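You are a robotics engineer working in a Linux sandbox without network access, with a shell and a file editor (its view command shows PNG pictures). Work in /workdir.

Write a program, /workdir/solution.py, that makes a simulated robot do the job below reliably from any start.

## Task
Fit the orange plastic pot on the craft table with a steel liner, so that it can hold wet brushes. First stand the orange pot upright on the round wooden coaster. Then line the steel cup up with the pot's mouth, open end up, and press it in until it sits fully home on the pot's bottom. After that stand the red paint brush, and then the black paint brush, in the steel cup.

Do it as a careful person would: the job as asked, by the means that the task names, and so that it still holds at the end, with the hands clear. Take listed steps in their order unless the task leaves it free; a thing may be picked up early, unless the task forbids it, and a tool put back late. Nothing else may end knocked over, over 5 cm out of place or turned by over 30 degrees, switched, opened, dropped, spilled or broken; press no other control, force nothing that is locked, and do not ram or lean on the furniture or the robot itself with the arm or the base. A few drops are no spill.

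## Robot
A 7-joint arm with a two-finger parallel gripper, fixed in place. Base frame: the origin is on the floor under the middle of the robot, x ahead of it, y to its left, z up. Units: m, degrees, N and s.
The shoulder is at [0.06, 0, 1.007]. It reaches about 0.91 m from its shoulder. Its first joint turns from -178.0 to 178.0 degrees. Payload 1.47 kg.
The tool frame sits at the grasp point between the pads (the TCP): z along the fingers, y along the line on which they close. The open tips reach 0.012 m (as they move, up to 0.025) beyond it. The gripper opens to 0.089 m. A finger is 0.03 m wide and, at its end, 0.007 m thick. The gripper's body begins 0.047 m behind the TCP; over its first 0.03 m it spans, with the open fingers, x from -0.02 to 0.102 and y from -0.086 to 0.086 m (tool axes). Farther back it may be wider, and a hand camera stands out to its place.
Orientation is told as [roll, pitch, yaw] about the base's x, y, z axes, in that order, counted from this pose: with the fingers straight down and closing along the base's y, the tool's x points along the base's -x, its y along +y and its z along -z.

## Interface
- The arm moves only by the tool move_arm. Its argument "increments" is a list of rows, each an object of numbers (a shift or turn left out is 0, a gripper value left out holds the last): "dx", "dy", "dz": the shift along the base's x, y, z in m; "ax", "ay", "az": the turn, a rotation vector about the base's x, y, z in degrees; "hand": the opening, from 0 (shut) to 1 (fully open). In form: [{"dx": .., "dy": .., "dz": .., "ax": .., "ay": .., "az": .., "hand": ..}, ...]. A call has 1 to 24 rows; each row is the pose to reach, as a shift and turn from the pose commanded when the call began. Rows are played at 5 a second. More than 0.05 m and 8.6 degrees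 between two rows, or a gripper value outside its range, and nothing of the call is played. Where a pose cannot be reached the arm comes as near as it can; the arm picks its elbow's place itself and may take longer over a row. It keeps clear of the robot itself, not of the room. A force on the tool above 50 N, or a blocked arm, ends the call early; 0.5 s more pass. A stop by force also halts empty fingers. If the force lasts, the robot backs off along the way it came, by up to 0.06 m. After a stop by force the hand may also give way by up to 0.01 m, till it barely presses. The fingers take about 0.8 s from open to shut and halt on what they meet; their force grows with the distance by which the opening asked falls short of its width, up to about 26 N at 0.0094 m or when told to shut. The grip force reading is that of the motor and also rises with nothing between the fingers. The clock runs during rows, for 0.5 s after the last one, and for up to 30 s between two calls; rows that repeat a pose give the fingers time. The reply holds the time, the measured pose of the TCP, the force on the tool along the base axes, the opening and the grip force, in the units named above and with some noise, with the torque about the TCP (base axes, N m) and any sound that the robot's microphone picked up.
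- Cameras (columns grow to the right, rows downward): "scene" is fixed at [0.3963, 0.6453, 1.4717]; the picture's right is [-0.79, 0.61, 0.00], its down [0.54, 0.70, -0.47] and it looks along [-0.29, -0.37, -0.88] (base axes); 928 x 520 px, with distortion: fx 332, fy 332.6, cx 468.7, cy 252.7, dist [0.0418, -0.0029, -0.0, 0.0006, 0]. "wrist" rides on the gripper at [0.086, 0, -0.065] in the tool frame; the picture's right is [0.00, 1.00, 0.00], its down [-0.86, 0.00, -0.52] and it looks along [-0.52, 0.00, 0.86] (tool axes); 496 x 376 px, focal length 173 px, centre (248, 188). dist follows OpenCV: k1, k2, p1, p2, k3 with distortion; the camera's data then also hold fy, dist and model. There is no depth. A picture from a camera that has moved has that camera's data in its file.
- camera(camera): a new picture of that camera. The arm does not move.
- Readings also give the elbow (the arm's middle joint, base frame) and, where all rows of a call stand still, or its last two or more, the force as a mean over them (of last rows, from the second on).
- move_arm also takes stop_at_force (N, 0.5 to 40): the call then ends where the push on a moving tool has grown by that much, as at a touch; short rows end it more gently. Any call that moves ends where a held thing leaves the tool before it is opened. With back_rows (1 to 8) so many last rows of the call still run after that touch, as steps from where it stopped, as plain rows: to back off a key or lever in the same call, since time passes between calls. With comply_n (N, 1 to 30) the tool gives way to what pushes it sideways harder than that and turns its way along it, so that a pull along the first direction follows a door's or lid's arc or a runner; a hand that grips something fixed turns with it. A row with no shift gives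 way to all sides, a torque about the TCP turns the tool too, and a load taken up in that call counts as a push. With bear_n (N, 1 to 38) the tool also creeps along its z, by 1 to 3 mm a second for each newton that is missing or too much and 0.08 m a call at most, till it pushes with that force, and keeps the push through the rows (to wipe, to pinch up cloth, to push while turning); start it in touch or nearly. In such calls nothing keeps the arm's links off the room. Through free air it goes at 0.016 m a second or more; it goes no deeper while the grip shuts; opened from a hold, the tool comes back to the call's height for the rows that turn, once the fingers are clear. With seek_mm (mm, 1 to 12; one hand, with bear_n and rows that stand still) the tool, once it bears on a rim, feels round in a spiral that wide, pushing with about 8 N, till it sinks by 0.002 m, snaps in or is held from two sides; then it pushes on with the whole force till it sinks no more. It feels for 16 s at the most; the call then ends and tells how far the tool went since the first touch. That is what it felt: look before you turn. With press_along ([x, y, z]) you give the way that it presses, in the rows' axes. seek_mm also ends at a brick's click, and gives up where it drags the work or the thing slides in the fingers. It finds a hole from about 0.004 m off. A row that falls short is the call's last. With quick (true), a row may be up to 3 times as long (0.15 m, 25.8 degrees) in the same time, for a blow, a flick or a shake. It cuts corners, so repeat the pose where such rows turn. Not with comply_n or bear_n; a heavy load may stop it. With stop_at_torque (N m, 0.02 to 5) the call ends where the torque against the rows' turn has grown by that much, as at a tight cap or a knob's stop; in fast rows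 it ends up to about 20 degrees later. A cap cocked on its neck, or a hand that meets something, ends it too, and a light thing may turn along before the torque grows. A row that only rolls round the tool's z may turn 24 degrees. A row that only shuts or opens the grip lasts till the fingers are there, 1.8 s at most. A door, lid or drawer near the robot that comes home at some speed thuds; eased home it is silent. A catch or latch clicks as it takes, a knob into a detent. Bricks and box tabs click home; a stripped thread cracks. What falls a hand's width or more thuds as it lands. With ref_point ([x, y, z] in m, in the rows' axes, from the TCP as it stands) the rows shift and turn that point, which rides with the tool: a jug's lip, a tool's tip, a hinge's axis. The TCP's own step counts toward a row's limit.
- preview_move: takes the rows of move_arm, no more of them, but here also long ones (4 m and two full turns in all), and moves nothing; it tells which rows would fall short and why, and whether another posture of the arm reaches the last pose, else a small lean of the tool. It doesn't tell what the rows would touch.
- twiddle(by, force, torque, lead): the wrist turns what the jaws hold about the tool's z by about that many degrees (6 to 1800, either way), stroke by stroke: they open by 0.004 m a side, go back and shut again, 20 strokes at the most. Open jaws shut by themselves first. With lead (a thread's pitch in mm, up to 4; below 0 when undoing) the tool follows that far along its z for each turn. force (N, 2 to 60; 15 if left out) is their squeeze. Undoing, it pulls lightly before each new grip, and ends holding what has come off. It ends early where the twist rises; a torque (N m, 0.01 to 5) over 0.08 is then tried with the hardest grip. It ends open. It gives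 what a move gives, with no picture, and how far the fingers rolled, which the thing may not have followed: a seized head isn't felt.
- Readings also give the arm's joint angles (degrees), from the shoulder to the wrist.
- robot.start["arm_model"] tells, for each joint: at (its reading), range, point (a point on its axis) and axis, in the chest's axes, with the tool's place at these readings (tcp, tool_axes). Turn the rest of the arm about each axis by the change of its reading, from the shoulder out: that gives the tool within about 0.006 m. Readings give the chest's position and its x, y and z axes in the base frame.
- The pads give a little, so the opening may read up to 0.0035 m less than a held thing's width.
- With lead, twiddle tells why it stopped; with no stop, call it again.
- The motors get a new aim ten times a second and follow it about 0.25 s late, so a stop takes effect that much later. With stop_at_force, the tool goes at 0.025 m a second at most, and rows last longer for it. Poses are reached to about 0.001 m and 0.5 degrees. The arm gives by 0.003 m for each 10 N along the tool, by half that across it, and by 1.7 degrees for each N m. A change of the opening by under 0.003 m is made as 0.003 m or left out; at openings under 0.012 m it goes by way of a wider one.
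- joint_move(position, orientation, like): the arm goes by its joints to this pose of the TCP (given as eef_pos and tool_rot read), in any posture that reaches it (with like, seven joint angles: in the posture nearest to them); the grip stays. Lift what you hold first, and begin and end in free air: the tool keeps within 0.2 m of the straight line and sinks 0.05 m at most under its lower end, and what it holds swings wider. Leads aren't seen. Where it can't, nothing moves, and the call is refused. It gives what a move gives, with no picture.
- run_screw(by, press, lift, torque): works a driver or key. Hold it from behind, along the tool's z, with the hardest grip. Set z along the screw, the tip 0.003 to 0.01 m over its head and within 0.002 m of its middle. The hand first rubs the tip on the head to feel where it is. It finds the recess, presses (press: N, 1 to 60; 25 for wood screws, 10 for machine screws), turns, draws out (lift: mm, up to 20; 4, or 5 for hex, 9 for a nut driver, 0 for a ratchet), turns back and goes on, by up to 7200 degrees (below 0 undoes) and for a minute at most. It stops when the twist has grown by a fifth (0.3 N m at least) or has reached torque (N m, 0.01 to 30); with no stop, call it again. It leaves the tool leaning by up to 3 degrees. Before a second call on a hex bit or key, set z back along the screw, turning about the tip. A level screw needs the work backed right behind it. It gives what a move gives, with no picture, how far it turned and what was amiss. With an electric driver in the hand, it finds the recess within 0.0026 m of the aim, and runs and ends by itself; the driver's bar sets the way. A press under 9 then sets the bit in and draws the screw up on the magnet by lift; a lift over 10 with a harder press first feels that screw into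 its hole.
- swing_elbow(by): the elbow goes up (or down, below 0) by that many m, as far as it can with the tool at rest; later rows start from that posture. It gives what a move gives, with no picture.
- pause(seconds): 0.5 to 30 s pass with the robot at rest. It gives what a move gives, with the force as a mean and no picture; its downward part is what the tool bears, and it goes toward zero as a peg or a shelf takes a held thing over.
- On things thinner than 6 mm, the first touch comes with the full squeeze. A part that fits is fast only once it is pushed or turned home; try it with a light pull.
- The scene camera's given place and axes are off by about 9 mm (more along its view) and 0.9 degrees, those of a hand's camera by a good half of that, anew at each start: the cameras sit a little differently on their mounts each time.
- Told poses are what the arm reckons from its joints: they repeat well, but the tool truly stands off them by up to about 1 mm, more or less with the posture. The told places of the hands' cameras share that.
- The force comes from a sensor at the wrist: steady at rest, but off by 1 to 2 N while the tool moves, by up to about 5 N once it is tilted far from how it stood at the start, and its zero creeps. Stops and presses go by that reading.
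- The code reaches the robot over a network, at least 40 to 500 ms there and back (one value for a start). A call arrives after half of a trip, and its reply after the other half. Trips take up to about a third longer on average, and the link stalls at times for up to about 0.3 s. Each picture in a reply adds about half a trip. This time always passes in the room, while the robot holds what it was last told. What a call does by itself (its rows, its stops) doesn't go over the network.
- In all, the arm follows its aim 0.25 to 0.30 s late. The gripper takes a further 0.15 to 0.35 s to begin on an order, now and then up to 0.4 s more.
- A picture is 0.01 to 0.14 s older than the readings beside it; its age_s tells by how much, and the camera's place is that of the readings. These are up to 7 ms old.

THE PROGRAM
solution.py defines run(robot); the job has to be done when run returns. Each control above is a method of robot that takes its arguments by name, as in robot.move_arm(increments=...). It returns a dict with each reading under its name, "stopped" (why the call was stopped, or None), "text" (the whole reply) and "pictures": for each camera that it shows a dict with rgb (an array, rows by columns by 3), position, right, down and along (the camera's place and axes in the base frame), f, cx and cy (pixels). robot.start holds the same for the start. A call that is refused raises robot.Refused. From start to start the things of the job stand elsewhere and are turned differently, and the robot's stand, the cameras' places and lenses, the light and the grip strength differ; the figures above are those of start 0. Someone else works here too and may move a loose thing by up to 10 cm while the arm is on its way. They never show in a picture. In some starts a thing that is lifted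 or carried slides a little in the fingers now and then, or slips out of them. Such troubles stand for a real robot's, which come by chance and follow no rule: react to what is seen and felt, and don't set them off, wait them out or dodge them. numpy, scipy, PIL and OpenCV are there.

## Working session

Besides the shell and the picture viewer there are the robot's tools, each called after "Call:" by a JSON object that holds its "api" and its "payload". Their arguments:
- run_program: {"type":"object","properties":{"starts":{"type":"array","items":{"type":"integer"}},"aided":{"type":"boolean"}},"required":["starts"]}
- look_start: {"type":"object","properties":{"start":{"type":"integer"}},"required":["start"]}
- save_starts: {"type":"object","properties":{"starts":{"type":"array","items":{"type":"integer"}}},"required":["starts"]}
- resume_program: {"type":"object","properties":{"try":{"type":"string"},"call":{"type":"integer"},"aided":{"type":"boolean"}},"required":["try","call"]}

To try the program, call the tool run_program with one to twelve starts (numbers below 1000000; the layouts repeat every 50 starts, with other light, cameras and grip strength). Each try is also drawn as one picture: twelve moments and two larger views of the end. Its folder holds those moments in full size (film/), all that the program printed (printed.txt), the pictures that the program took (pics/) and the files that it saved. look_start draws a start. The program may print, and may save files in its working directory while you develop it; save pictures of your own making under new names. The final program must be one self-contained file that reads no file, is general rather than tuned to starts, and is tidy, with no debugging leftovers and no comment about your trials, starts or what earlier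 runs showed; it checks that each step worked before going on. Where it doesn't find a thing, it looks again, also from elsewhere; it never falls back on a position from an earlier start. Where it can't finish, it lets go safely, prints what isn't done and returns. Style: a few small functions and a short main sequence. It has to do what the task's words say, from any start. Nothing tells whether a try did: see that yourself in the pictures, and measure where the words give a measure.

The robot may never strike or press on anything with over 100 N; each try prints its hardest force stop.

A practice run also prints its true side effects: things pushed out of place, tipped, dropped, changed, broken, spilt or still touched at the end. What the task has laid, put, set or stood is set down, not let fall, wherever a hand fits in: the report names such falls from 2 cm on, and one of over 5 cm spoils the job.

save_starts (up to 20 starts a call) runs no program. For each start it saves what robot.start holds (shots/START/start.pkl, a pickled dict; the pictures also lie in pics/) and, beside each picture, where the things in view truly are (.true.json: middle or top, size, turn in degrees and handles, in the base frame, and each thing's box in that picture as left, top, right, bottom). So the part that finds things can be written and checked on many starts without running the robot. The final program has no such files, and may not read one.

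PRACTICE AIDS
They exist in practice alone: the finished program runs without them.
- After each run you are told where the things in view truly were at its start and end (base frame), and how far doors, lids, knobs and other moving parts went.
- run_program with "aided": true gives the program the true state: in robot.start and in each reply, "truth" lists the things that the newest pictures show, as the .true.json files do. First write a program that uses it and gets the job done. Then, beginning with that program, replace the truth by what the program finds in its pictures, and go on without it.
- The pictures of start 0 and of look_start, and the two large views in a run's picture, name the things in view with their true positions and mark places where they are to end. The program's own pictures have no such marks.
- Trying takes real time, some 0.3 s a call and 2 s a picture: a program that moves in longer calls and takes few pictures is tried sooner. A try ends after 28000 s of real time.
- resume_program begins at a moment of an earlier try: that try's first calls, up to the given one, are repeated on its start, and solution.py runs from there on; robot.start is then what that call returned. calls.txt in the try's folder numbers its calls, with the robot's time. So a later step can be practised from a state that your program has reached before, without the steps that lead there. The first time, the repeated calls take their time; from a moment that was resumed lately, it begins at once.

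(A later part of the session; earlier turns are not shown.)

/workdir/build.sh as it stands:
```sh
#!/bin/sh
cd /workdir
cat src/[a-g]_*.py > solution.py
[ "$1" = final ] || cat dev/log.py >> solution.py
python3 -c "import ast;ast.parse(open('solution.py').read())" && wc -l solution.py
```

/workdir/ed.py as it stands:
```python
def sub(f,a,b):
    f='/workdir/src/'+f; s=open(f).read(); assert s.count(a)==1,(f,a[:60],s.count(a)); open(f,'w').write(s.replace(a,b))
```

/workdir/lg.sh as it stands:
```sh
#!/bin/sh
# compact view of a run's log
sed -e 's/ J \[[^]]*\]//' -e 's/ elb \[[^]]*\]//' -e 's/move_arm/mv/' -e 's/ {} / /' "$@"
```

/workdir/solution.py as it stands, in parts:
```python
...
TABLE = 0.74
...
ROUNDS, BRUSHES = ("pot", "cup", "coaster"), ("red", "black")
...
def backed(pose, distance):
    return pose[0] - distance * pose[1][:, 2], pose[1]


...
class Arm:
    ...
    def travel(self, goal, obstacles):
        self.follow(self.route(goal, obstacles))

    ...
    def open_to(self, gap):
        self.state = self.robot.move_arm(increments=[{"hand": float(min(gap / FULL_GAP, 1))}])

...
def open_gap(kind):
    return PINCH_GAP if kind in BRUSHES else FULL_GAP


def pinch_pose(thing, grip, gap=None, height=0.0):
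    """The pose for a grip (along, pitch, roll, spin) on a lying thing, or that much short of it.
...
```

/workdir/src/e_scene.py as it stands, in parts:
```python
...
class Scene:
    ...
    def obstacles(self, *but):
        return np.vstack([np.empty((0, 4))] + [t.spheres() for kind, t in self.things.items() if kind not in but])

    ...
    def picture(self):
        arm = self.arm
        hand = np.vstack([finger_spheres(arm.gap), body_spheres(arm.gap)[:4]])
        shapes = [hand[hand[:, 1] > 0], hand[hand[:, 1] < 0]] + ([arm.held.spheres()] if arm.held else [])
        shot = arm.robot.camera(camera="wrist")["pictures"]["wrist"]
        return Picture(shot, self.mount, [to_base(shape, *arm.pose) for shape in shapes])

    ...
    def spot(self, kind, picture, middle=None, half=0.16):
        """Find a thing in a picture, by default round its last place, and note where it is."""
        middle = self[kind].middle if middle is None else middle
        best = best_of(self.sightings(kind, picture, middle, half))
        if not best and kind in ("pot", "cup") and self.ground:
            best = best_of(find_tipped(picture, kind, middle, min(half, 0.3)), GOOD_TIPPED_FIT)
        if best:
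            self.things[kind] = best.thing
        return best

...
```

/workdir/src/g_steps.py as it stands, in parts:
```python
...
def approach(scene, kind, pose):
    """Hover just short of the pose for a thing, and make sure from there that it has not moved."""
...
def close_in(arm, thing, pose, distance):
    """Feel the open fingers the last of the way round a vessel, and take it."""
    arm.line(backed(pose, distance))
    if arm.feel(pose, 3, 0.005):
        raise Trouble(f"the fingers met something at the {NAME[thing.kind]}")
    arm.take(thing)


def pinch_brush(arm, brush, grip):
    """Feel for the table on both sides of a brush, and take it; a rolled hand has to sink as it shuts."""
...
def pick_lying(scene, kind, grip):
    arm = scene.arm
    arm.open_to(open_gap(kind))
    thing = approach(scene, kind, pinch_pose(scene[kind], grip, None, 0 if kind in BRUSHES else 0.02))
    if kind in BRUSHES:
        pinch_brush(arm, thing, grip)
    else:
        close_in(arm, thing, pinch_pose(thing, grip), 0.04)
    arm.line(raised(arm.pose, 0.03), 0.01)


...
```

Call:
{"api": "run_program", "payload": {"starts": [0,1,2,4,10,13], "aided": true}}

```text
start 0: the program ran to its end; ended at 212 s after 121 calls; force stops 0; side effects: steel cup tipped; picture: runs/018_start0/film.png
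truly, at the start (base frame, m): pencil cup middle [0.194, 0.812, 0.788], turned -16.0 degrees; wooden coaster middle [0.571, 0.356, 0.746], turned -137.0 degrees; steel cup middle [0.564, 0.503, 0.778], turned -50.0 degrees; paint brush middle [0.393, 0.332, 0.745], turned 120.0 degrees; paint brush middle [0.138, 0.651, 0.745], turned -55.0 degrees
truly, at the end (base frame, m): pencil cup middle [0.194, 0.812, 0.788], turned -16.0 degrees; wooden coaster middle [0.571, 0.356, 0.746], turned -137.0 degrees; steel cup middle [0.432, 0.656, 0.772], turned -103.0 degrees; paint brush middle [0.393, 0.332, 0.745], turned 120.0 degrees; paint brush middle [0.138, 0.651, 0.745], turned -55.0 degrees; award card middle [0.587, 0.672, 0.742], turned -41.0 degrees; award card middle [0.587, 0.672, 0.741], turned -43.0 degrees; award card middle [0.587, 0.672, 0.74], turned -45.0 degrees; greeting card middle [0.382, 0.834, 0.74], turned -47.0 degrees; wooden door plaque middle [0.742, 0.531, 0.746], turned 137.0 degrees; glue gun stand switch middle [0.55, 0.882, 0.771], turned to -12.0 degrees (shut -12.0, open 12.0); greeting card middle [0.293, 0.923, 0.74], turned -42.0 degrees; glue gun stand middle [0.553, 1.006, 0.754], turned -45.0 degrees
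truly, parts that move: badge press ram slides from 0 (shut) to 50 (open) mm: 0 at the start, 0 to 0 on the way, 0 at the end; glue gun stand switch turns from -12 (shut) to 12 (open) degrees: -12 at the start, -12 to -12 on the way, -12 at the end; glue gun trigger slides from 0 (shut) to 12 (open) mm: -0 at the start, -0 to -0 on the way, -0 at the end; badge press lever turns from 0 (shut) to 47 (open) degrees: -0 at the start, -0 to -0 on the way, -0 at the end
Prelude the steel cup has moved
Tipped cup 351
Trying to raise: the steel cup is no longer in its place.
Trying to raise: the steel cup is no longer in its place.
Trying to raise: the steel cup is no longer in its place.
Trying to raise: the steel cup is no longer in its place.
Trying to raise: the steel cup is no longer in its place.
Trying to raise: the steel cup is no longer in its place.
Trying to raise: the steel cup is no longer in its place.
Trying to raise: the steel cup is no longer in its place.
Not done: raise.

start 1: the program ran to its end; ended at 146 s after 115 calls; force stops 0; side effects: pencil cup tipped; picture: runs/018_start1/film.png
truly, at the start (base frame, m): pencil cup middle [0.349, 0.668, 0.788], turned 76.0 degrees; wooden coaster middle [0.528, 0.537, 0.746], turned 97.0 degrees; steel cup middle [0.628, 0.41, 0.778], turned 105.0 degrees; paint brush middle [0.564, 0.225, 0.745], turned -28.0 degrees; paint brush middle [0.284, 0.515, 0.745], turned -19.0 degrees
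truly, at the end (base frame, m): pencil cup middle [0.303, 0.658, 0.779], turned 69.0 degrees; wooden coaster middle [0.528, 0.537, 0.746], turned 97.0 degrees; steel cup middle [0.628, 0.41, 0.778], turned 105.0 degrees; paint brush middle [0.564, 0.225, 0.745], turned -28.0 degrees; paint brush middle [0.284, 0.515, 0.745], turned -19.0 degrees; greeting card middle [0.382, 0.834, 0.74], turned -47.0 degrees; greeting card middle [0.293, 0.923, 0.74], turned -42.0 degrees; award card middle [0.587, 0.672, 0.742], turned -41.0 degrees; award card middle [0.587, 0.672, 0.741], turned -43.0 degrees; award card middle [0.587, 0.672, 0.74], turned -45.0 degrees; glue gun stand switch middle [0.55, 0.882, 0.771], turned to -12.0 degrees (shut -12.0, open 12.0)
truly, parts that move: glue gun stand switch turns from -12 (shut) to 12 (open) degrees: -12 at the start, -12 to -12 on the way, -12 at the end; glue gun trigger slides from 0 (shut) to 12 (open) mm: -0 at the start, -0 to -0 on the way, -0 at the end; seal press ram slides from 0 (shut) to 60 (open) mm: 0 at the start, 0 to 0 on the way, 0 at the end
Tipped pot 151
Trying to raise: the orange pot is no longer in its place.
Trying to raise: the orange pot is no longer in its place.
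Trying to raise: the orange pot is no longer in its place.
Trying to raise: the orange pot is no longer in its place.
Trying to raise: the orange pot is no longer in its place.
Trying to raise: the orange pot is no longer in its place.
Trying to raise: the orange pot is no longer in its place.
Trying to raise: the orange pot is no longer in its place.
Not done: raise.

start 2: the program ran to its end; ended at 184 s after 114 calls; force stops 0; side effects: steel cup tipped; picture: runs/018_start2/film.png
truly, at the start (base frame, m): pencil cup middle [0.276, 0.732, 0.788], turned 113.0 degrees; wooden coaster middle [0.477, 0.485, 0.746], turned -38.0 degrees; steel cup middle [0.58, 0.373, 0.778], turned -111.0 degrees; paint brush middle [0.325, 0.469, 0.745], turned 124.0 degrees; paint brush middle [0.17, 0.669, 0.745], turned -67.0 degrees
truly, at the end (base frame, m): pencil cup middle [0.276, 0.732, 0.788], turned 113.0 degrees; wooden coaster middle [0.477, 0.485, 0.746], turned -38.0 degrees; steel cup middle [0.331, 0.527, 0.772], turned 31.0 degrees; paint brush middle [0.325, 0.469, 0.745], turned 124.0 degrees; paint brush middle [0.17, 0.669, 0.745], turned -67.0 degrees; award card middle [0.552, 0.707, 0.742], turned -41.0 degrees; award card middle [0.552, 0.707, 0.741], turned -43.0 degrees; award card middle [0.552, 0.707, 0.74], turned -45.0 degrees; greeting card middle [0.346, 0.87, 0.74], turned -47.0 degrees
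truly, parts that move: glue gun stand switch turns from -12 (shut) to 12 (open) degrees: -12 at the start, -12 to -12 on the way, -12 at the end; glue gun trigger slides from 0 (shut) to 12 (open) mm: -0 at the start, -0 to -0 on the way, -0 at the end
Tipped cup 327
Trying to raise: the steel cup is no longer in its place.
Trying to raise: the steel cup is no longer in its place.
Trying to raise: the steel cup is no longer in its place.
Trying to raise: the steel cup is no longer in its place.
Trying to raise: the steel cup is no longer in its place.
Trying to raise: the steel cup is no longer in its place.
Trying to raise: the steel cup is no longer in its place.
Trying to raise: the steel cup is no longer in its place.
Not done: raise.

start 4: the program ran to its end; ended at 230 s after 129 calls; force stops 0; side effects: steel cup tipped; picture: runs/018_start4/film.png
truly, at the start (base frame, m): pencil cup middle [0.11, 0.747, 0.788], turned 32.0 degrees; wooden coaster middle [0.373, 0.581, 0.746], turned -7.0 degrees; steel cup middle [0.463, 0.38, 0.778], turned 105.0 degrees; paint brush middle [0.459, 0.244, 0.745], turned 137.0 degrees; paint brush middle [0.213, 0.548, 0.745], turned -30.0 degrees
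truly, at the end (base frame, m): wooden coaster middle [0.373, 0.581, 0.746], turned -7.0 degrees; steel cup middle [0.461, 0.444, 0.772], turned 158.0 degrees; paint brush middle [0.459, 0.244, 0.745], turned 137.0 degrees; paint brush middle [0.213, 0.548, 0.745], turned -30.0 degrees; award card middle [0.587, 0.672, 0.742], turned -41.0 degrees; award card middle [0.587, 0.672, 0.741], turned -43.0 degrees; award card middle [0.587, 0.672, 0.74], turned -45.0 degrees; wooden door plaque middle [0.725, 0.547, 0.746], turned 137.0 degrees; greeting card middle [0.382, 0.834, 0.74], turned -47.0 degrees; ink pad middle [0.839, 0.434, 0.747], turned 135.0 degrees; glue gun stand switch middle [0.55, 0.882, 0.771], turned to -12.0 degrees (shut -12.0, open 12.0); red paint pot middle [0.832, 0.625, 0.763], turned 135.0 degrees
truly, parts that move: glue gun stand switch turns from -12 (shut) to 12 (open) degrees: -12 at the start, -12 to -12 on the way, -12 at the end
Prelude the steel cup slipped out of the fingers
Tipped cup 74
Trying to raise: the steel cup has moved.
Trying to raise: the steel cup has moved.
Trying to raise: the steel cup has moved.
Trying to raise: the steel cup has moved.
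Trying to raise: the steel cup has moved.
Trying to raise: the steel cup has moved.
Trying to raise: the steel cup has moved.
Trying to raise: the steel cup has moved.
Not done: raise.

start 10: the program ran to its end; ended at 217 s after 121 calls; force stops 0; side effects: steel cup tipped; picture: runs/018_start10/film.png
truly, at the start (base frame, m): pencil cup middle [0.332, 0.497, 0.788], turned 136.0 degrees; wooden coaster middle [0.453, 0.588, 0.746], turned 140.0 degrees; steel cup middle [0.484, 0.394, 0.778], turned 31.0 degrees; paint brush middle [0.392, 0.337, 0.745], turned 133.0 degrees; paint brush middle [0.197, 0.585, 0.745], turned 84.0 degrees
truly, at the end (base frame, m): pencil cup middle [0.332, 0.497, 0.788], turned 136.0 degrees; wooden coaster middle [0.453, 0.588, 0.746], turned 140.0 degrees; steel cup middle [0.387, 0.39, 0.771], turned -157.0 degrees; paint brush middle [0.386, 0.329, 0.745], turned 136.0 degrees; paint brush middle [0.197, 0.585, 0.745], turned 84.0 degrees; award card middle [0.587, 0.672, 0.742], turned -41.0 degrees; award card middle [0.587, 0.672, 0.741], turned -43.0 degrees; award card middle [0.587, 0.672, 0.74], turned -45.0 degrees
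Tipped cup 310
Trying to raise: the steel cup is no longer in its place.
Trying to raise: the steel cup is no longer in its place.
Trying to raise: the steel cup is no longer in its place.
Trying to raise: the steel cup is no longer in its place.
Trying to raise: the steel cup is no longer in its place.
Trying to raise: the steel cup is no longer in its place.
Trying to raise: the steel cup is no longer in its place.
Trying to raise: the steel cup is no longer in its place.
Not done: raise.

start 13: the program ran to its end; ended at 229 s after 145 calls; force stops 0; side effects: steel cup tipped; picture: runs/018_start13/film.png
truly, at the start (base frame, m): pencil cup middle [0.252, 0.509, 0.788], turned 24.0 degrees; wooden coaster middle [0.429, 0.573, 0.746], turned -49.0 degrees; steel cup middle [0.62, 0.204, 0.778], turned 79.0 degrees; paint brush middle [0.485, 0.32, 0.745], turned -51.0 degrees; paint brush middle [0.124, 0.611, 0.745], turned -17.0 degrees
truly, at the end (base frame, m): pencil cup middle [0.252, 0.509, 0.788], turned 24.0 degrees; wooden coaster middle [0.429, 0.573, 0.746], turned -49.0 degrees; steel cup middle [0.518, 0.411, 0.772], turned 17.0 degrees; paint brush middle [0.485, 0.32, 0.745], turned -51.0 degrees; paint brush middle [0.124, 0.611, 0.745], turned -17.0 degrees; award card middle [0.587, 0.672, 0.742], turned -41.0 degrees; award card middle [0.587, 0.672, 0.741], turned -43.0 degrees; award card middle [0.587, 0.672, 0.74], turned -45.0 degrees; wooden door plaque middle [0.824, 0.57, 0.746], turned 137.0 degrees; ink pad middle [0.938, 0.457, 0.747], turned 135.0 degrees; blunt pencil middle [0.959, 0.294, 0.744], turned 131.0 degrees
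truly, parts that move: glue gun stand switch turns from -12 (shut) to 12 (open) degrees: -12 at the start, -12 to -12 on the way, -12 at the end
Tipped cup 93
Trying to raise: the steel cup is no longer in its place.
Trying to raise: the steel cup is no longer in its place.
Trying to raise: the steel cup is no longer in its place.
Trying to raise: the steel cup is no longer in its place.
Trying to raise: the steel cup is no longer in its place.
Trying to raise: the steel cup is no longer in its place.
Trying to raise: the steel cup is no longer in its place.
Trying to raise: the steel cup is no longer in its place.
Not done: raise.
```

```bash
cd /workdir && for s in 0 1 2 4 10 13; do echo == $s; ./lg.sh runs/018_start$s/log.txt | grep -v -E ' mv |joint_move|preview' | sed -n '/Tipped/,$p' | grep -E 'PICT|spot (cup|pot)|>>>' | cut -c1-150 | head -14; done
```

```text
== 0
>>> Tipped cup 351
30 PICTURE 8
     spot cup 0.85 [0.4328 0.6555 0.7715] r0.0 [ 0.93 -0.36  0.09] err 1.0
32 PICTURE 9
     spot cup 0.86 [0.4328 0.6544 0.7715] r0.0 [ 0.92 -0.37  0.09] err 1.8
>>> carry cup (0.051, 25, 20, 180) [ 28. -14. -75.] [ -3. -60.  -3.]
36 PICTURE 10
     spot cup None  
>>> Trying to raise: the steel cup is no longer in its place.
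40 PICTURE 11
     spot pot 0.93 [0.1948 0.8125 0.7875] r40.1  err 1.0
42 PICTURE 12
     spot cup 0.90 [0.4332 0.6561 0.7715] r0.0 [ 0.93 -0.37  0.09] err 1.2
44 PICTURE 13
== 1
>>> Tipped pot 151
23 PICTURE 6
     spot pot 0.99 [0.3026 0.6563 0.7782] r0.0 [-0.93  0.36  0.04] err 1.7
25 PICTURE 7
     spot pot 0.99 [0.3027 0.6572 0.7782] r0.0 [-0.93  0.37  0.04] err 0.9
>>> carry pot (0.07100000000000001, 25, -10, 180) [-26.  -8.  84.] [ -4. -63.  -3.]
29 PICTURE 8
     spot pot None  
>>> Trying to raise: the orange pot is no longer in its place.
33 PICTURE 9
     spot pot 0.99 [0.3025 0.6569 0.7782] r0.0 [-0.93  0.36  0.04] err 1.2
35 PICTURE 10
     spot pot 0.99 [0.3021 0.6564 0.7782] r0.0 [-0.93  0.36  0.04] err 1.8
37 PICTURE 11
== 2
>>> Tipped cup 327
23 PICTURE 6
     spot cup 0.94 [0.3303 0.5259 0.7715] r0.0 [ 0.58 -0.81  0.09] err 1.3
25 PICTURE 7
     spot cup 0.92 [0.3314 0.5256 0.7715] r0.0 [ 0.54 -0.83  0.09] err 1.5
>>> carry cup (0.051, 25, -10, 180) [  26.   -4. -121.] [ -2. -60.  -2.]
29 PICTURE 8
     spot cup None  
>>> Trying to raise: the steel cup is no longer in its place.
33 PICTURE 9
     spot pot 1.00 [0.276  0.7308 0.7875] r40.3  err 1.2
35 PICTURE 10
     spot cup 0.91 [0.3309 0.5253 0.7715] r0.0 [ 0.6  -0.79  0.09] err 1.7
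37 PICTURE 11
== 4
>>> Tipped cup 74
36 PICTURE 9
     spot cup 0.98 [0.4621 0.4446 0.7715] r0.0 [0.26 0.96 0.09] err 1.3
38 PICTURE 10
     spot cup 0.98 [0.4616 0.4446 0.7715] r0.0 [0.26 0.96 0.09] err 0.9
>>> carry cup (0.051, 25, -10, 180) [-19.  19.  23.] [ -6. -59.  -6.]
42 PICTURE 11
     spot cup 0.75 [0.487  0.5031 0.7715] r0.0 [0.82 0.56 0.09] err 64.6
>>> Trying to raise: the steel cup has moved.
46 PICTURE 12
     spot pot 1.00 [0.1109 0.7464 0.7875] r40.1  err 1.0
48 PICTURE 13
     spot cup 0.96 [0.4625 0.4432 0.7715] r0.0 [0.26 0.96 0.09] err 1.7
50 PICTURE 14
== 10
>>> Tipped cup 310
23 PICTURE 6
     spot cup 0.92 [0.3862 0.3888 0.7715] r0.0 [ 0.43 -0.9   0.09] err 1.5
25 PICTURE 7
     spot cup 0.88 [0.3863 0.3885 0.7715] r0.0 [ 0.43 -0.9   0.09] err 1.6
>>> carry cup (0.051, 25, 0, 180) [  23.  -10. -113.] [  1. -60.   1.]
29 PICTURE 8
     spot cup None  
>>> Trying to raise: the steel cup is no longer in its place.
33 PICTURE 9
     spot pot 1.00 [0.3317 0.4972 0.7875] r40.0  err 0.3
35 PICTURE 10
     spot cup 0.89 [0.3864 0.389  0.7715] r0.0 [ 0.46 -0.88  0.09] err 1.2
37 PICTURE 11
== 13
>>> Tipped cup 93
24 PICTURE 6
     spot cup 0.98 [0.7437 0.3758 0.7715] r0.0 [0.46 0.88 0.09] err 2.9
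26 PICTURE 7
     spot cup 0.98 [0.7423 0.3761 0.7715] r0.0 [0.47 0.88 0.09] err 1.6
>>> carry cup (0.0375, -15, -16, 180) [ -5. -21.  33.] [-15.   0. -90.]
30 PICTURE 8
     spot cup 0.78 [0.7423 0.3724 0.7715] r0.0 [0.51 0.85 0.09] err 4.8
35 PICTURE 9
38 PICTURE 10
>>> lower cup True -0.6
44 PICTURE 11
     spot pot 1.00 [0.2527 0.5084 0.7875] r40.3  err 0.9
46 PICTURE 12
```

```bash
cd /workdir && python3 - <<'E'
from ed import sub
sub('g_steps.py','''    arm.open_to(open_gap(kind))
    thing = approach(scene, kind, pinch_pose(scene[kind], grip, None, 0 if kind in BRUSHES else 0.02))
    if kind in BRUSHES:
        pinch_brush(arm, thing, grip)
    else:
        close_in(arm, thing, pinch_pose(thing, grip), 0.04)
''','''    arm.open_to(open_gap(kind))
    pose = pinch_pose(scene[kind], grip)
    if kind in BRUSHES:
        pinch_brush(arm, approach(scene, kind, pose), grip)
    else:
        arm.travel(backed(pose, 0.08), scene.obstacles())
        close_in(arm, scene[kind], pose, 0.065)
''')
sub('e_scene.py','''        if not best and kind in ("pot", "cup") and self.ground:
''','''        if not best and kind in ("pot", "cup") and self.ground and picture.place[2] > TABLE + 0.3:
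''')
E
./build.sh; cat dev/tip.py >> solution.py
```

```text
1258 solution.py
```

Call:
{"api": "run_program", "payload": {"starts": [0,1,2,4,10,13], "aided": true}}

```text
start 0: the program ran to its end; ended at 114 s after 75 calls; force stops 0; side effects: pencil cup tipped; picture: runs/019_start0/film.png
truly, at the start (base frame, m): pencil cup middle [0.194, 0.812, 0.788], turned -16.0 degrees; wooden coaster middle [0.571, 0.356, 0.746], turned -137.0 degrees; steel cup middle [0.564, 0.503, 0.778], turned -50.0 degrees; paint brush middle [0.393, 0.332, 0.745], turned 120.0 degrees; paint brush middle [0.138, 0.651, 0.745], turned -55.0 degrees
truly, at the end (base frame, m): pencil cup middle [0.482, 0.838, 0.779], turned -101.0 degrees; wooden coaster middle [0.571, 0.356, 0.746], turned -137.0 degrees; steel cup middle [0.567, 0.5, 0.778], turned -43.0 degrees; paint brush middle [0.393, 0.332, 0.745], turned 120.0 degrees; paint brush middle [0.138, 0.651, 0.745], turned -55.0 degrees; greeting card middle [0.382, 0.834, 0.74], turned -47.0 degrees; glue gun stand switch middle [0.55, 0.882, 0.771], turned to -12.0 degrees (shut -12.0, open 12.0); greeting card middle [0.293, 0.923, 0.74], turned -42.0 degrees; award card middle [0.587, 0.672, 0.742], turned -41.0 degrees; award card middle [0.587, 0.672, 0.741], turned -43.0 degrees; award card middle [0.587, 0.672, 0.74], turned -45.0 degrees; glue gun stand middle [0.553, 1.006, 0.754], turned -45.0 degrees; glue gun trigger middle [0.559, 1.011, 0.766], slid to -0.0 (shut 0.0, open 0.012); cordless glue gun middle [0.564, 1.015, 0.766], turned -45.0 degrees; badge press lever middle [0.268, 1.216, 1.078], turned to -0.0 degrees (shut 0.0, open 47.0)
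truly, parts that move: badge press ram slides from 0 (shut) to 50 (open) mm: 0 at the start, 0 to 0 on the way, 0 at the end; glue gun stand switch turns from -12 (shut) to 12 (open) degrees: -12 at the start, -12 to -12 on the way, -12 at the end; glue gun trigger slides from 0 (shut) to 12 (open) mm: -0 at the start, -0 to -0 on the way, -0 at the end; badge press lever turns from 0 (shut) to 47 (open) degrees: -0 at the start, -0 to -0 on the way, -0 at the end; seal press lever turns from 0 (shut) to 34 (open) degrees: -0 at the start, -0 to -0 on the way, -0 at the end; seal press ram slides from 0 (shut) to 60 (open) mm: 0 at the start, 0 to 0 on the way, 0 at the end
Tipped pot 348
Trying to raise: the orange pot is out of reach.
Trying to raise: the orange pot is out of reach.
Trying to raise: the orange pot is out of reach.
Trying to raise: the orange pot is out of reach.
Trying to raise: the orange pot is out of reach.
Trying to raise: the orange pot is out of reach.
Trying to raise: the orange pot is out of reach.
Trying to raise: the orange pot is out of reach.
Not done: raise.

start 1: the program ran to its end; ended at 101 s after 65 calls; force stops 0; side effects: none; picture: runs/019_start1/film.png
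truly, at the start (base frame, m): pencil cup middle [0.349, 0.668, 0.788], turned 76.0 degrees; wooden coaster middle [0.528, 0.537, 0.746], turned 97.0 degrees; steel cup middle [0.628, 0.41, 0.778], turned 105.0 degrees; paint brush middle [0.564, 0.225, 0.745], turned -28.0 degrees; paint brush middle [0.284, 0.515, 0.745], turned -19.0 degrees
truly, at the end (base frame, m): pencil cup middle [0.349, 0.668, 0.788], turned 76.0 degrees; wooden coaster middle [0.528, 0.537, 0.746], turned 97.0 degrees; steel cup middle [0.564, 0.367, 0.778], turned -131.0 degrees; paint brush middle [0.564, 0.225, 0.745], turned -28.0 degrees; paint brush middle [0.284, 0.515, 0.745], turned -19.0 degrees
truly, parts that move: glue gun stand switch turns from -12 (shut) to 12 (open) degrees: -12 at the start, -12 to -12 on the way, -12 at the end; glue gun trigger slides from 0 (shut) to 12 (open) mm: -0 at the start, -0 to -0 on the way, -0 at the end; seal press ram slides from 0 (shut) to 60 (open) mm: 0 at the start, 0 to 0 on the way, 0 at the end; seal press lever turns from 0 (shut) to 34 (open) degrees: -0 at the start, -0 to -0 on the way, -0 at the end
Tipped cup 332
Done.

start 2: the program ran to its end; ended at 73 s after 44 calls; force stops 0; side effects: none; picture: runs/019_start2/film.png
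truly, at the start (base frame, m): pencil cup middle [0.276, 0.732, 0.788], turned 113.0 degrees; wooden coaster middle [0.477, 0.485, 0.746], turned -38.0 degrees; steel cup middle [0.58, 0.373, 0.778], turned -111.0 degrees; paint brush middle [0.325, 0.469, 0.745], turned 124.0 degrees; paint brush middle [0.17, 0.669, 0.745], turned -67.0 degrees
truly, at the end (base frame, m): pencil cup middle [0.276, 0.732, 0.788], turned 113.0 degrees; wooden coaster middle [0.477, 0.485, 0.746], turned -38.0 degrees; steel cup middle [0.368, 0.573, 0.778], turned -34.0 degrees; paint brush middle [0.325, 0.469, 0.745], turned 124.0 degrees; paint brush middle [0.17, 0.669, 0.745], turned -67.0 degrees; award card middle [0.552, 0.707, 0.742], turned -41.0 degrees; award card middle [0.552, 0.707, 0.741], turned -43.0 degrees; award card middle [0.552, 0.707, 0.74], turned -45.0 degrees
truly, parts that move: glue gun stand switch turns from -12 (shut) to 12 (open) degrees: -12 at the start, -12 to -12 on the way, -12 at the end; glue gun trigger slides from 0 (shut) to 12 (open) mm: -0 at the start, -0 to -0 on the way, -0 at the end
Tipped cup 339
Done.

start 4: the program ran to its end; ended at 126 s after 70 calls; force stops 0; side effects: none; picture: runs/019_start4/film.png
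truly, at the start (base frame, m): pencil cup middle [0.11, 0.747, 0.788], turned 32.0 degrees; wooden coaster middle [0.373, 0.581, 0.746], turned -7.0 degrees; steel cup middle [0.463, 0.38, 0.778], turned 105.0 degrees; paint brush middle [0.459, 0.244, 0.745], turned 137.0 degrees; paint brush middle [0.213, 0.548, 0.745], turned -30.0 degrees
truly, at the end (base frame, m): pencil cup middle [0.11, 0.747, 0.788], turned 32.0 degrees; wooden coaster middle [0.373, 0.581, 0.746], turned -7.0 degrees; steel cup middle [0.392, 0.413, 0.778], turned -134.0 degrees; paint brush middle [0.459, 0.244, 0.745], turned 137.0 degrees; paint brush middle [0.213, 0.548, 0.745], turned -30.0 degrees
truly, parts that move: glue gun stand switch turns from -12 (shut) to 12 (open) degrees: -12 at the start, -12 to -12 on the way, -12 at the end
Tipped cup 74
Done.

start 10: the program ran to its end; ended at 137 s after 83 calls; force stops 0; side effects: none; picture: runs/019_start10/film.png
truly, at the start (base frame, m): pencil cup middle [0.332, 0.497, 0.788], turned 136.0 degrees; wooden coaster middle [0.453, 0.588, 0.746], turned 140.0 degrees; steel cup middle [0.484, 0.394, 0.778], turned 31.0 degrees; paint brush middle [0.392, 0.337, 0.745], turned 133.0 degrees; paint brush middle [0.197, 0.585, 0.745], turned 84.0 degrees
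truly, at the end (base frame, m): pencil cup middle [0.308, 0.549, 0.788], turned -155.0 degrees; wooden coaster middle [0.453, 0.588, 0.746], turned 140.0 degrees; steel cup middle [0.484, 0.394, 0.778], turned 31.0 degrees; paint brush middle [0.392, 0.337, 0.745], turned 133.0 degrees; paint brush middle [0.197, 0.585, 0.745], turned 84.0 degrees
truly, parts that move: glue gun stand switch turns from -12 (shut) to 12 (open) degrees: -12 at the start, -12 to -12 on the way, -12 at the end
Prelude the orange pot slipped out of the fingers
Prelude the orange pot has moved
Tipped pot 99
Done.

start 13: the program ran to its end; ended at 77 s after 46 calls; force stops 0; side effects: none; picture: runs/019_start13/film.png
truly, at the start (base frame, m): pencil cup middle [0.252, 0.509, 0.788], turned 24.0 degrees; wooden coaster middle [0.429, 0.573, 0.746], turned -49.0 degrees; steel cup middle [0.62, 0.204, 0.778], turned 79.0 degrees; paint brush middle [0.485, 0.32, 0.745], turned -51.0 degrees; paint brush middle [0.124, 0.611, 0.745], turned -17.0 degrees
truly, at the end (base frame, m): pencil cup middle [0.252, 0.509, 0.788], turned 24.0 degrees; wooden coaster middle [0.429, 0.573, 0.746], turned -49.0 degrees; steel cup middle [0.514, 0.414, 0.778], turned 154.0 degrees; paint brush middle [0.485, 0.32, 0.745], turned -51.0 degrees; paint brush middle [0.124, 0.611, 0.745], turned -17.0 degrees
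truly, parts that move: glue gun stand switch turns from -12 (shut) to 12 (open) degrees: -12 at the start, -12 to -12 on the way, -12 at the end
Tipped cup 347
Done.
```

```bash
cd /workdir && ./build.sh
```

```text
1258 solution.py
```

Call:
{"api": "run_program", "payload": {"starts": [50,56,57,58,60,61,62,64,74,77], "aided": true}}

```text
start 50: the program ran to its end; ended at 200 s after 108 calls; force stops 0; side effects: none; picture: runs/020_start50/film.png
truly, at the start (base frame, m): pencil cup middle [0.194, 0.812, 0.788], turned -16.0 degrees; wooden coaster middle [0.571, 0.356, 0.746], turned -137.0 degrees; steel cup middle [0.564, 0.503, 0.778], turned -50.0 degrees; paint brush middle [0.393, 0.332, 0.745], turned 120.0 degrees; paint brush middle [0.138, 0.651, 0.745], turned -55.0 degrees
truly, at the end (base frame, m): pencil cup middle [0.571, 0.355, 0.8], turned -62.0 degrees; wooden coaster middle [0.571, 0.356, 0.746], turned -137.0 degrees; steel cup middle [0.57, 0.354, 0.794], turned -62.0 degrees; paint brush middle [0.602, 0.353, 0.848], turned 3.0 degrees; paint brush middle [0.566, 0.388, 0.856], turned 100.0 degrees
truly, parts that move: badge press ram slides from 0 (shut) to 50 (open) mm: 0 at the start, 0 to 0 on the way, 0 at the end; glue gun stand switch turns from -12 (shut) to 12 (open) degrees: -12 at the start, -12 to -12 on the way, -12 at the end; glue gun trigger slides from 0 (shut) to 12 (open) mm: -0 at the start, -0 to -0 on the way, -0 at the end; badge press lever turns from 0 (shut) to 47 (open) degrees: -0 at the start, -0 to -0 on the way, -0 at the end; badge die carriage slides from 0 (shut) to 90 (open) mm: 90 at the start, 90 to 90 on the way, 90 at the end; seal press ram slides from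 0 (shut) to 60 (open) mm: 0 at the start, 0 to 0 on the way, 0 at the end; seal press die slides from 0 (shut) to 24 (open) mm: -0 at the start, -0 to -0 on the way, -0 at the end
Done.

start 56: the program ran to its end; ended at 220 s after 111 calls; force stops 0; side effects: none; picture: runs/020_start56/film.png
truly, at the start (base frame, m): pencil cup middle [0.368, 0.387, 0.788], turned 43.0 degrees; wooden coaster middle [0.267, 0.619, 0.746], turned -47.0 degrees; steel cup middle [0.654, 0.336, 0.778], turned 85.0 degrees; paint brush middle [0.496, 0.264, 0.745], turned -25.0 degrees; paint brush middle [0.433, 0.619, 0.745], turned -63.0 degrees
truly, at the end (base frame, m): pencil cup middle [0.268, 0.623, 0.8], turned 63.0 degrees; wooden coaster middle [0.267, 0.619, 0.746], turned -47.0 degrees; steel cup middle [0.268, 0.622, 0.794], turned 123.0 degrees; paint brush middle [0.283, 0.65, 0.848], turned 65.0 degrees; paint brush middle [0.244, 0.647, 0.855], turned 133.0 degrees
truly, parts that move: glue gun stand switch turns from -12 (shut) to 12 (open) degrees: -12 at the start, -12 to -12 on the way, -12 at the end
Done.

start 57: the program ran to its end; ended at 176 s after 108 calls; force stops 0; side effects: none; picture: runs/020_start57/film.png
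truly, at the start (base frame, m): pencil cup middle [0.278, 0.745, 0.788], turned -85.0 degrees; wooden coaster middle [0.446, 0.535, 0.746], turned -139.0 degrees; steel cup middle [0.486, 0.371, 0.778], turned 175.0 degrees; paint brush middle [0.576, 0.268, 0.745], turned -157.0 degrees; paint brush middle [0.088, 0.651, 0.745], turned 113.0 degrees
truly, at the end (base frame, m): pencil cup middle [0.447, 0.535, 0.8], turned -104.0 degrees; wooden coaster middle [0.446, 0.535, 0.746], turned -138.0 degrees; steel cup middle [0.446, 0.534, 0.794], turned -175.0 degrees; paint brush middle [0.477, 0.529, 0.849], turned -1.0 degrees; paint brush middle [0.454, 0.567, 0.857], turned 75.0 degrees; award card middle [0.552, 0.707, 0.742], turned -41.0 degrees; award card middle [0.552, 0.707, 0.741], turned -43.0 degrees; award card middle [0.552, 0.707, 0.74], turned -45.0 degrees
truly, parts that move: glue gun stand switch turns from -12 (shut) to 12 (open) degrees: -12 at the start, -12 to -12 on the way, -12 at the end; glue gun trigger slides from 0 (shut) to 12 (open) mm: -0 at the start, -0 to -0 on the way, -0 at the end
Done.

start 58: the program ran to its end; ended at 191 s after 116 calls; force stops 0; side effects: none; picture: runs/020_start58/film.png
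truly, at the start (base frame, m): pencil cup middle [0.329, 0.647, 0.788], turned -75.0 degrees; wooden coaster middle [0.512, 0.622, 0.746], turned 20.0 degrees; steel cup middle [0.494, 0.333, 0.778], turned -44.0 degrees; paint brush middle [0.679, 0.404, 0.745], turned -170.0 degrees; paint brush middle [0.139, 0.743, 0.745], turned 43.0 degrees
truly, at the end (base frame, m): pencil cup middle [0.513, 0.622, 0.8], turned -88.0 degrees; wooden coaster middle [0.512, 0.622, 0.746], turned 20.0 degrees; steel cup middle [0.513, 0.621, 0.794], turned -30.0 degrees; paint brush middle [0.501, 0.651, 0.852], turned 135.0 degrees; paint brush middle [0.542, 0.632, 0.848], turned 25.0 degrees; award card middle [0.622, 0.707, 0.742], turned -41.0 degrees; award card middle [0.622, 0.707, 0.741], turned -43.0 degrees; award card middle [0.622, 0.707, 0.74], turned -45.0 degrees; wooden door plaque middle [0.761, 0.583, 0.746], turned 137.0 degrees
truly, parts that move: glue gun stand switch turns from -12 (shut) to 12 (open) degrees: -12 at the start, -12 to -12 on the way, -12 at the end; seal press ram slides from 0 (shut) to 60 (open) mm: 0 at the start, 0 to 0 on the way, 0 at the end; seal press lever turns from 0 (shut) to 34 (open) degrees: -0 at the start, -0 to -0 on the way, -0 at the end; seal press die slides from 0 (shut) to 24 (open) mm: -0 at the start, -0 to -0 on the way, -0 at the end
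Trying to press the cup into the pot: the steel cup has moved.
Done.

start 60: the program ran to its end; ended at 170 s after 114 calls; force stops 0; side effects: none; picture: runs/020_start60/film.png
truly, at the start (base frame, m): pencil cup middle [0.332, 0.497, 0.788], turned 136.0 degrees; wooden coaster middle [0.453, 0.588, 0.746], turned 140.0 degrees; steel cup middle [0.484, 0.394, 0.778], turned 31.0 degrees; paint brush middle [0.392, 0.337, 0.745], turned 133.0 degrees; paint brush middle [0.197, 0.585, 0.745], turned 83.0 degrees
truly, at the end (base frame, m): pencil cup middle [0.454, 0.588, 0.8], turned 128.0 degrees; wooden coaster middle [0.453, 0.588, 0.746], turned 140.0 degrees; steel cup middle [0.454, 0.588, 0.794], turned 44.0 degrees; paint brush middle [0.482, 0.602, 0.848], turned 32.0 degrees; paint brush middle [0.439, 0.618, 0.856], turned 117.0 degrees; award card middle [0.587, 0.672, 0.742], turned -41.0 degrees; award card middle [0.587, 0.672, 0.741], turned -43.0 degrees; award card middle [0.587, 0.672, 0.74], turned -45.0 degrees
truly, parts that move: glue gun stand switch turns from -12 (shut) to 12 (open) degrees: -12 at the start, -12 to -12 on the way, -12 at the end; seal press ram slides from 0 (shut) to 60 (open) mm: 0 at the start, 0 to 0 on the way, 0 at the end; seal press die slides from 0 (shut) to 24 (open) mm: -0 at the start, -0 to -0 on the way, -0 at the end; glue gun trigger slides from 0 (shut) to 12 (open) mm: -0 at the start, -0 to -0 on the way, -0 at the end; seal press lever turns from 0 (shut) to 34 (open) degrees: -0 at the start, -0 to -0 on the way, -0 at the end
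Trying to stand the pot on the coaster: the orange pot has moved.
Done.

start 61: the program ran to its end; ended at 188 s after 114 calls; force stops 0; side effects: none; picture: runs/020_start61/film.png
truly, at the start (base frame, m): pencil cup middle [0.385, 0.713, 0.788], turned 67.0 degrees; wooden coaster middle [0.518, 0.454, 0.746], turned -117.0 degrees; steel cup middle [0.722, 0.37, 0.778], turned 35.0 degrees; paint brush middle [0.604, 0.279, 0.745], turned 149.0 degrees; paint brush middle [0.308, 0.554, 0.745], turned -124.0 degrees
truly, at the end (base frame, m): pencil cup middle [0.517, 0.455, 0.8], turned 51.0 degrees; wooden coaster middle [0.518, 0.454, 0.746], turned -117.0 degrees; steel cup middle [0.516, 0.454, 0.794], turned 47.0 degrees; paint brush middle [0.537, 0.478, 0.848], turned 44.0 degrees; paint brush middle [0.541, 0.432, 0.857], turned -43.0 degrees
truly, parts that move: glue gun stand switch turns from -12 (shut) to 12 (open) degrees: -12 at the start, -12 to -12 on the way, -12 at the end; glue gun trigger slides from 0 (shut) to 12 (open) mm: -0 at the start, -0 to -0 on the way, -0 at the end
Trying to stand the pot on the coaster: the orange pot has moved.
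Done.

start 62: the program ran to its end; ended at 410 s after 238 calls; force stops 0; side effects: none; picture: runs/020_start62/film.png
truly, at the start (base frame, m): pencil cup middle [0.271, 0.815, 0.788], turned -99.0 degrees; wooden coaster middle [0.549, 0.436, 0.746], turned 144.0 degrees; steel cup middle [0.576, 0.235, 0.778], turned 55.0 degrees; paint brush middle [0.434, 0.38, 0.745], turned 136.0 degrees; paint brush middle [0.21, 0.617, 0.745], turned 160.0 degrees
truly, at the end (base frame, m): pencil cup middle [0.551, 0.437, 0.8], turned -76.0 degrees; wooden coaster middle [0.549, 0.436, 0.746], turned 144.0 degrees; steel cup middle [0.55, 0.436, 0.794], turned 65.0 degrees; paint brush middle [0.577, 0.452, 0.848], turned 38.0 degrees; paint brush middle [0.544, 0.469, 0.855], turned 97.0 degrees
truly, parts that move: glue gun stand switch turns from -12 (shut) to 12 (open) degrees: -12 at the start, -12 to -12 on the way, -12 at the end; badge press lever turns from 0 (shut) to 47 (open) degrees: -0 at the start, -0 to -0 on the way, -0 at the end; badge press ram slides from 0 (shut) to 50 (open) mm: 0 at the start, 0 to 0 on the way, 0 at the end; glue gun trigger slides from 0 (shut) to 12 (open) mm: -0 at the start, -0 to -0 on the way, -0 at the end
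Trying to stand the pot on the coaster: the coaster is no longer in its place.
Trying to stand the pot on the coaster: the coaster is no longer in its place.
Trying to stand the pot on the coaster: the coaster is no longer in its place.
Trying to stand the pot on the coaster: the coaster is no longer in its place.
Putting it back: the orange pot slipped out of the fingers.
Trying to stand the pot on the coaster: the orange pot slipped out of the fingers.
Done.

start 64: the program ran to its end; ended at 172 s after 108 calls; force stops 0; side effects: none; picture: runs/020_start64/film.png
truly, at the start (base frame, m): pencil cup middle [0.33, 0.663, 0.788], turned -26.0 degrees; wooden coaster middle [0.382, 0.464, 0.746], turned 18.0 degrees; steel cup middle [0.482, 0.563, 0.778], turned 134.0 degrees; paint brush middle [0.597, 0.288, 0.745], turned 41.0 degrees; paint brush middle [0.156, 0.723, 0.745], turned 70.0 degrees
truly, at the end (base frame, m): pencil cup middle [0.385, 0.466, 0.8], turned -37.0 degrees; wooden coaster middle [0.382, 0.464, 0.746], turned 18.0 degrees; steel cup middle [0.385, 0.466, 0.794], turned 133.0 degrees; paint brush middle [0.384, 0.498, 0.851], turned 111.0 degrees; paint brush middle [0.415, 0.461, 0.849], turned -1.0 degrees
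truly, parts that move: glue gun stand switch turns from -12 (shut) to 12 (open) degrees: -12 at the start, -12 to -12 on the way, -12 at the end; shavings drawer slides from 0 (shut) to 60 (open) mm: 0 at the start, 0 to 0 on the way, 0 at the end
Done.

start 74: the program ran to its end; ended at 251 s after 141 calls; force stops 0; side effects: none; picture: runs/020_start74/film.png
truly, at the start (base frame, m): pencil cup middle [0.125, 0.685, 0.788], turned 128.0 degrees; wooden coaster middle [0.335, 0.564, 0.746], turned 52.0 degrees; steel cup middle [0.593, 0.433, 0.778], turned -145.0 degrees; paint brush middle [0.629, 0.272, 0.745], turned -6.0 degrees; paint brush middle [0.205, 0.823, 0.745], turned 144.0 degrees
truly, at the end (base frame, m): pencil cup middle [0.336, 0.566, 0.8], turned 107.0 degrees; wooden coaster middle [0.335, 0.564, 0.746], turned 52.0 degrees; steel cup middle [0.336, 0.566, 0.794], turned -114.0 degrees; paint brush middle [0.362, 0.583, 0.848], turned 36.0 degrees; paint brush middle [0.318, 0.593, 0.858], turned 123.0 degrees
truly, parts that move: shavings drawer slides from 0 (shut) to 60 (open) mm: 0 at the start, 0 to 0 on the way, 0 at the end; sharpener crank turns from 0 (shut) to 360 (open) degrees: -0 at the start, -0 to -0 on the way, -0 at the end; glue gun stand switch turns from -12 (shut) to 12 (open) degrees: -12 at the start, -12 to -12 on the way, -12 at the end
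Trying to stand the red brush in the cup: the red brush is no longer in its place.
Done.

start 77: the program ran to its end; ended at 310 s after 186 calls; force stops 0; side effects: none; picture: runs/020_start77/film.png
truly, at the start (base frame, m): pencil cup middle [0.582, 0.255, 0.788], turned -149.0 degrees; wooden coaster middle [0.762, 0.03, 0.746], turned 156.0 degrees; steel cup middle [0.557, 0.044, 0.778], turned 91.0 degrees; paint brush middle [0.692, -0.19, 0.745], turned 19.0 degrees; paint brush middle [0.737, 0.477, 0.745], turned -35.0 degrees
truly, at the end (base frame, m): pencil cup middle [0.764, 0.029, 0.8], turned -178.0 degrees; wooden coaster middle [0.762, 0.03, 0.746], turned 156.0 degrees; steel cup middle [0.763, 0.029, 0.794], turned 89.0 degrees; paint brush middle [0.794, 0.033, 0.849], turned 3.0 degrees; paint brush middle [0.781, 0.003, 0.859], turned -56.0 degrees; award card middle [0.94, 0.11, 0.742], turned -86.0 degrees; award card middle [0.94, 0.11, 0.741], turned -88.0 degrees; award card middle [0.94, 0.11, 0.74], turned -90.0 degrees
truly, parts that move: glue gun stand switch turns from -12 (shut) to 12 (open) degrees: -12 at the start, -12 to -12 on the way, -12 at the end; seal press ram slides from 0 (shut) to 60 (open) mm: 0 at the start, 0 to 0 on the way, 0 at the end; seal press lever turns from 0 (shut) to 34 (open) degrees: -0 at the start, -0 to -0 on the way, -0 at the end; seal press die slides from 0 (shut) to 24 (open) mm: -0 at the start, -0 to -0 on the way, -0 at the end
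Trying to stand the pot on the coaster: the orange pot did not come to rest where it should.
Trying to stand the pot on the coaster: the orange pot did not come to rest where it should.
Done.
```

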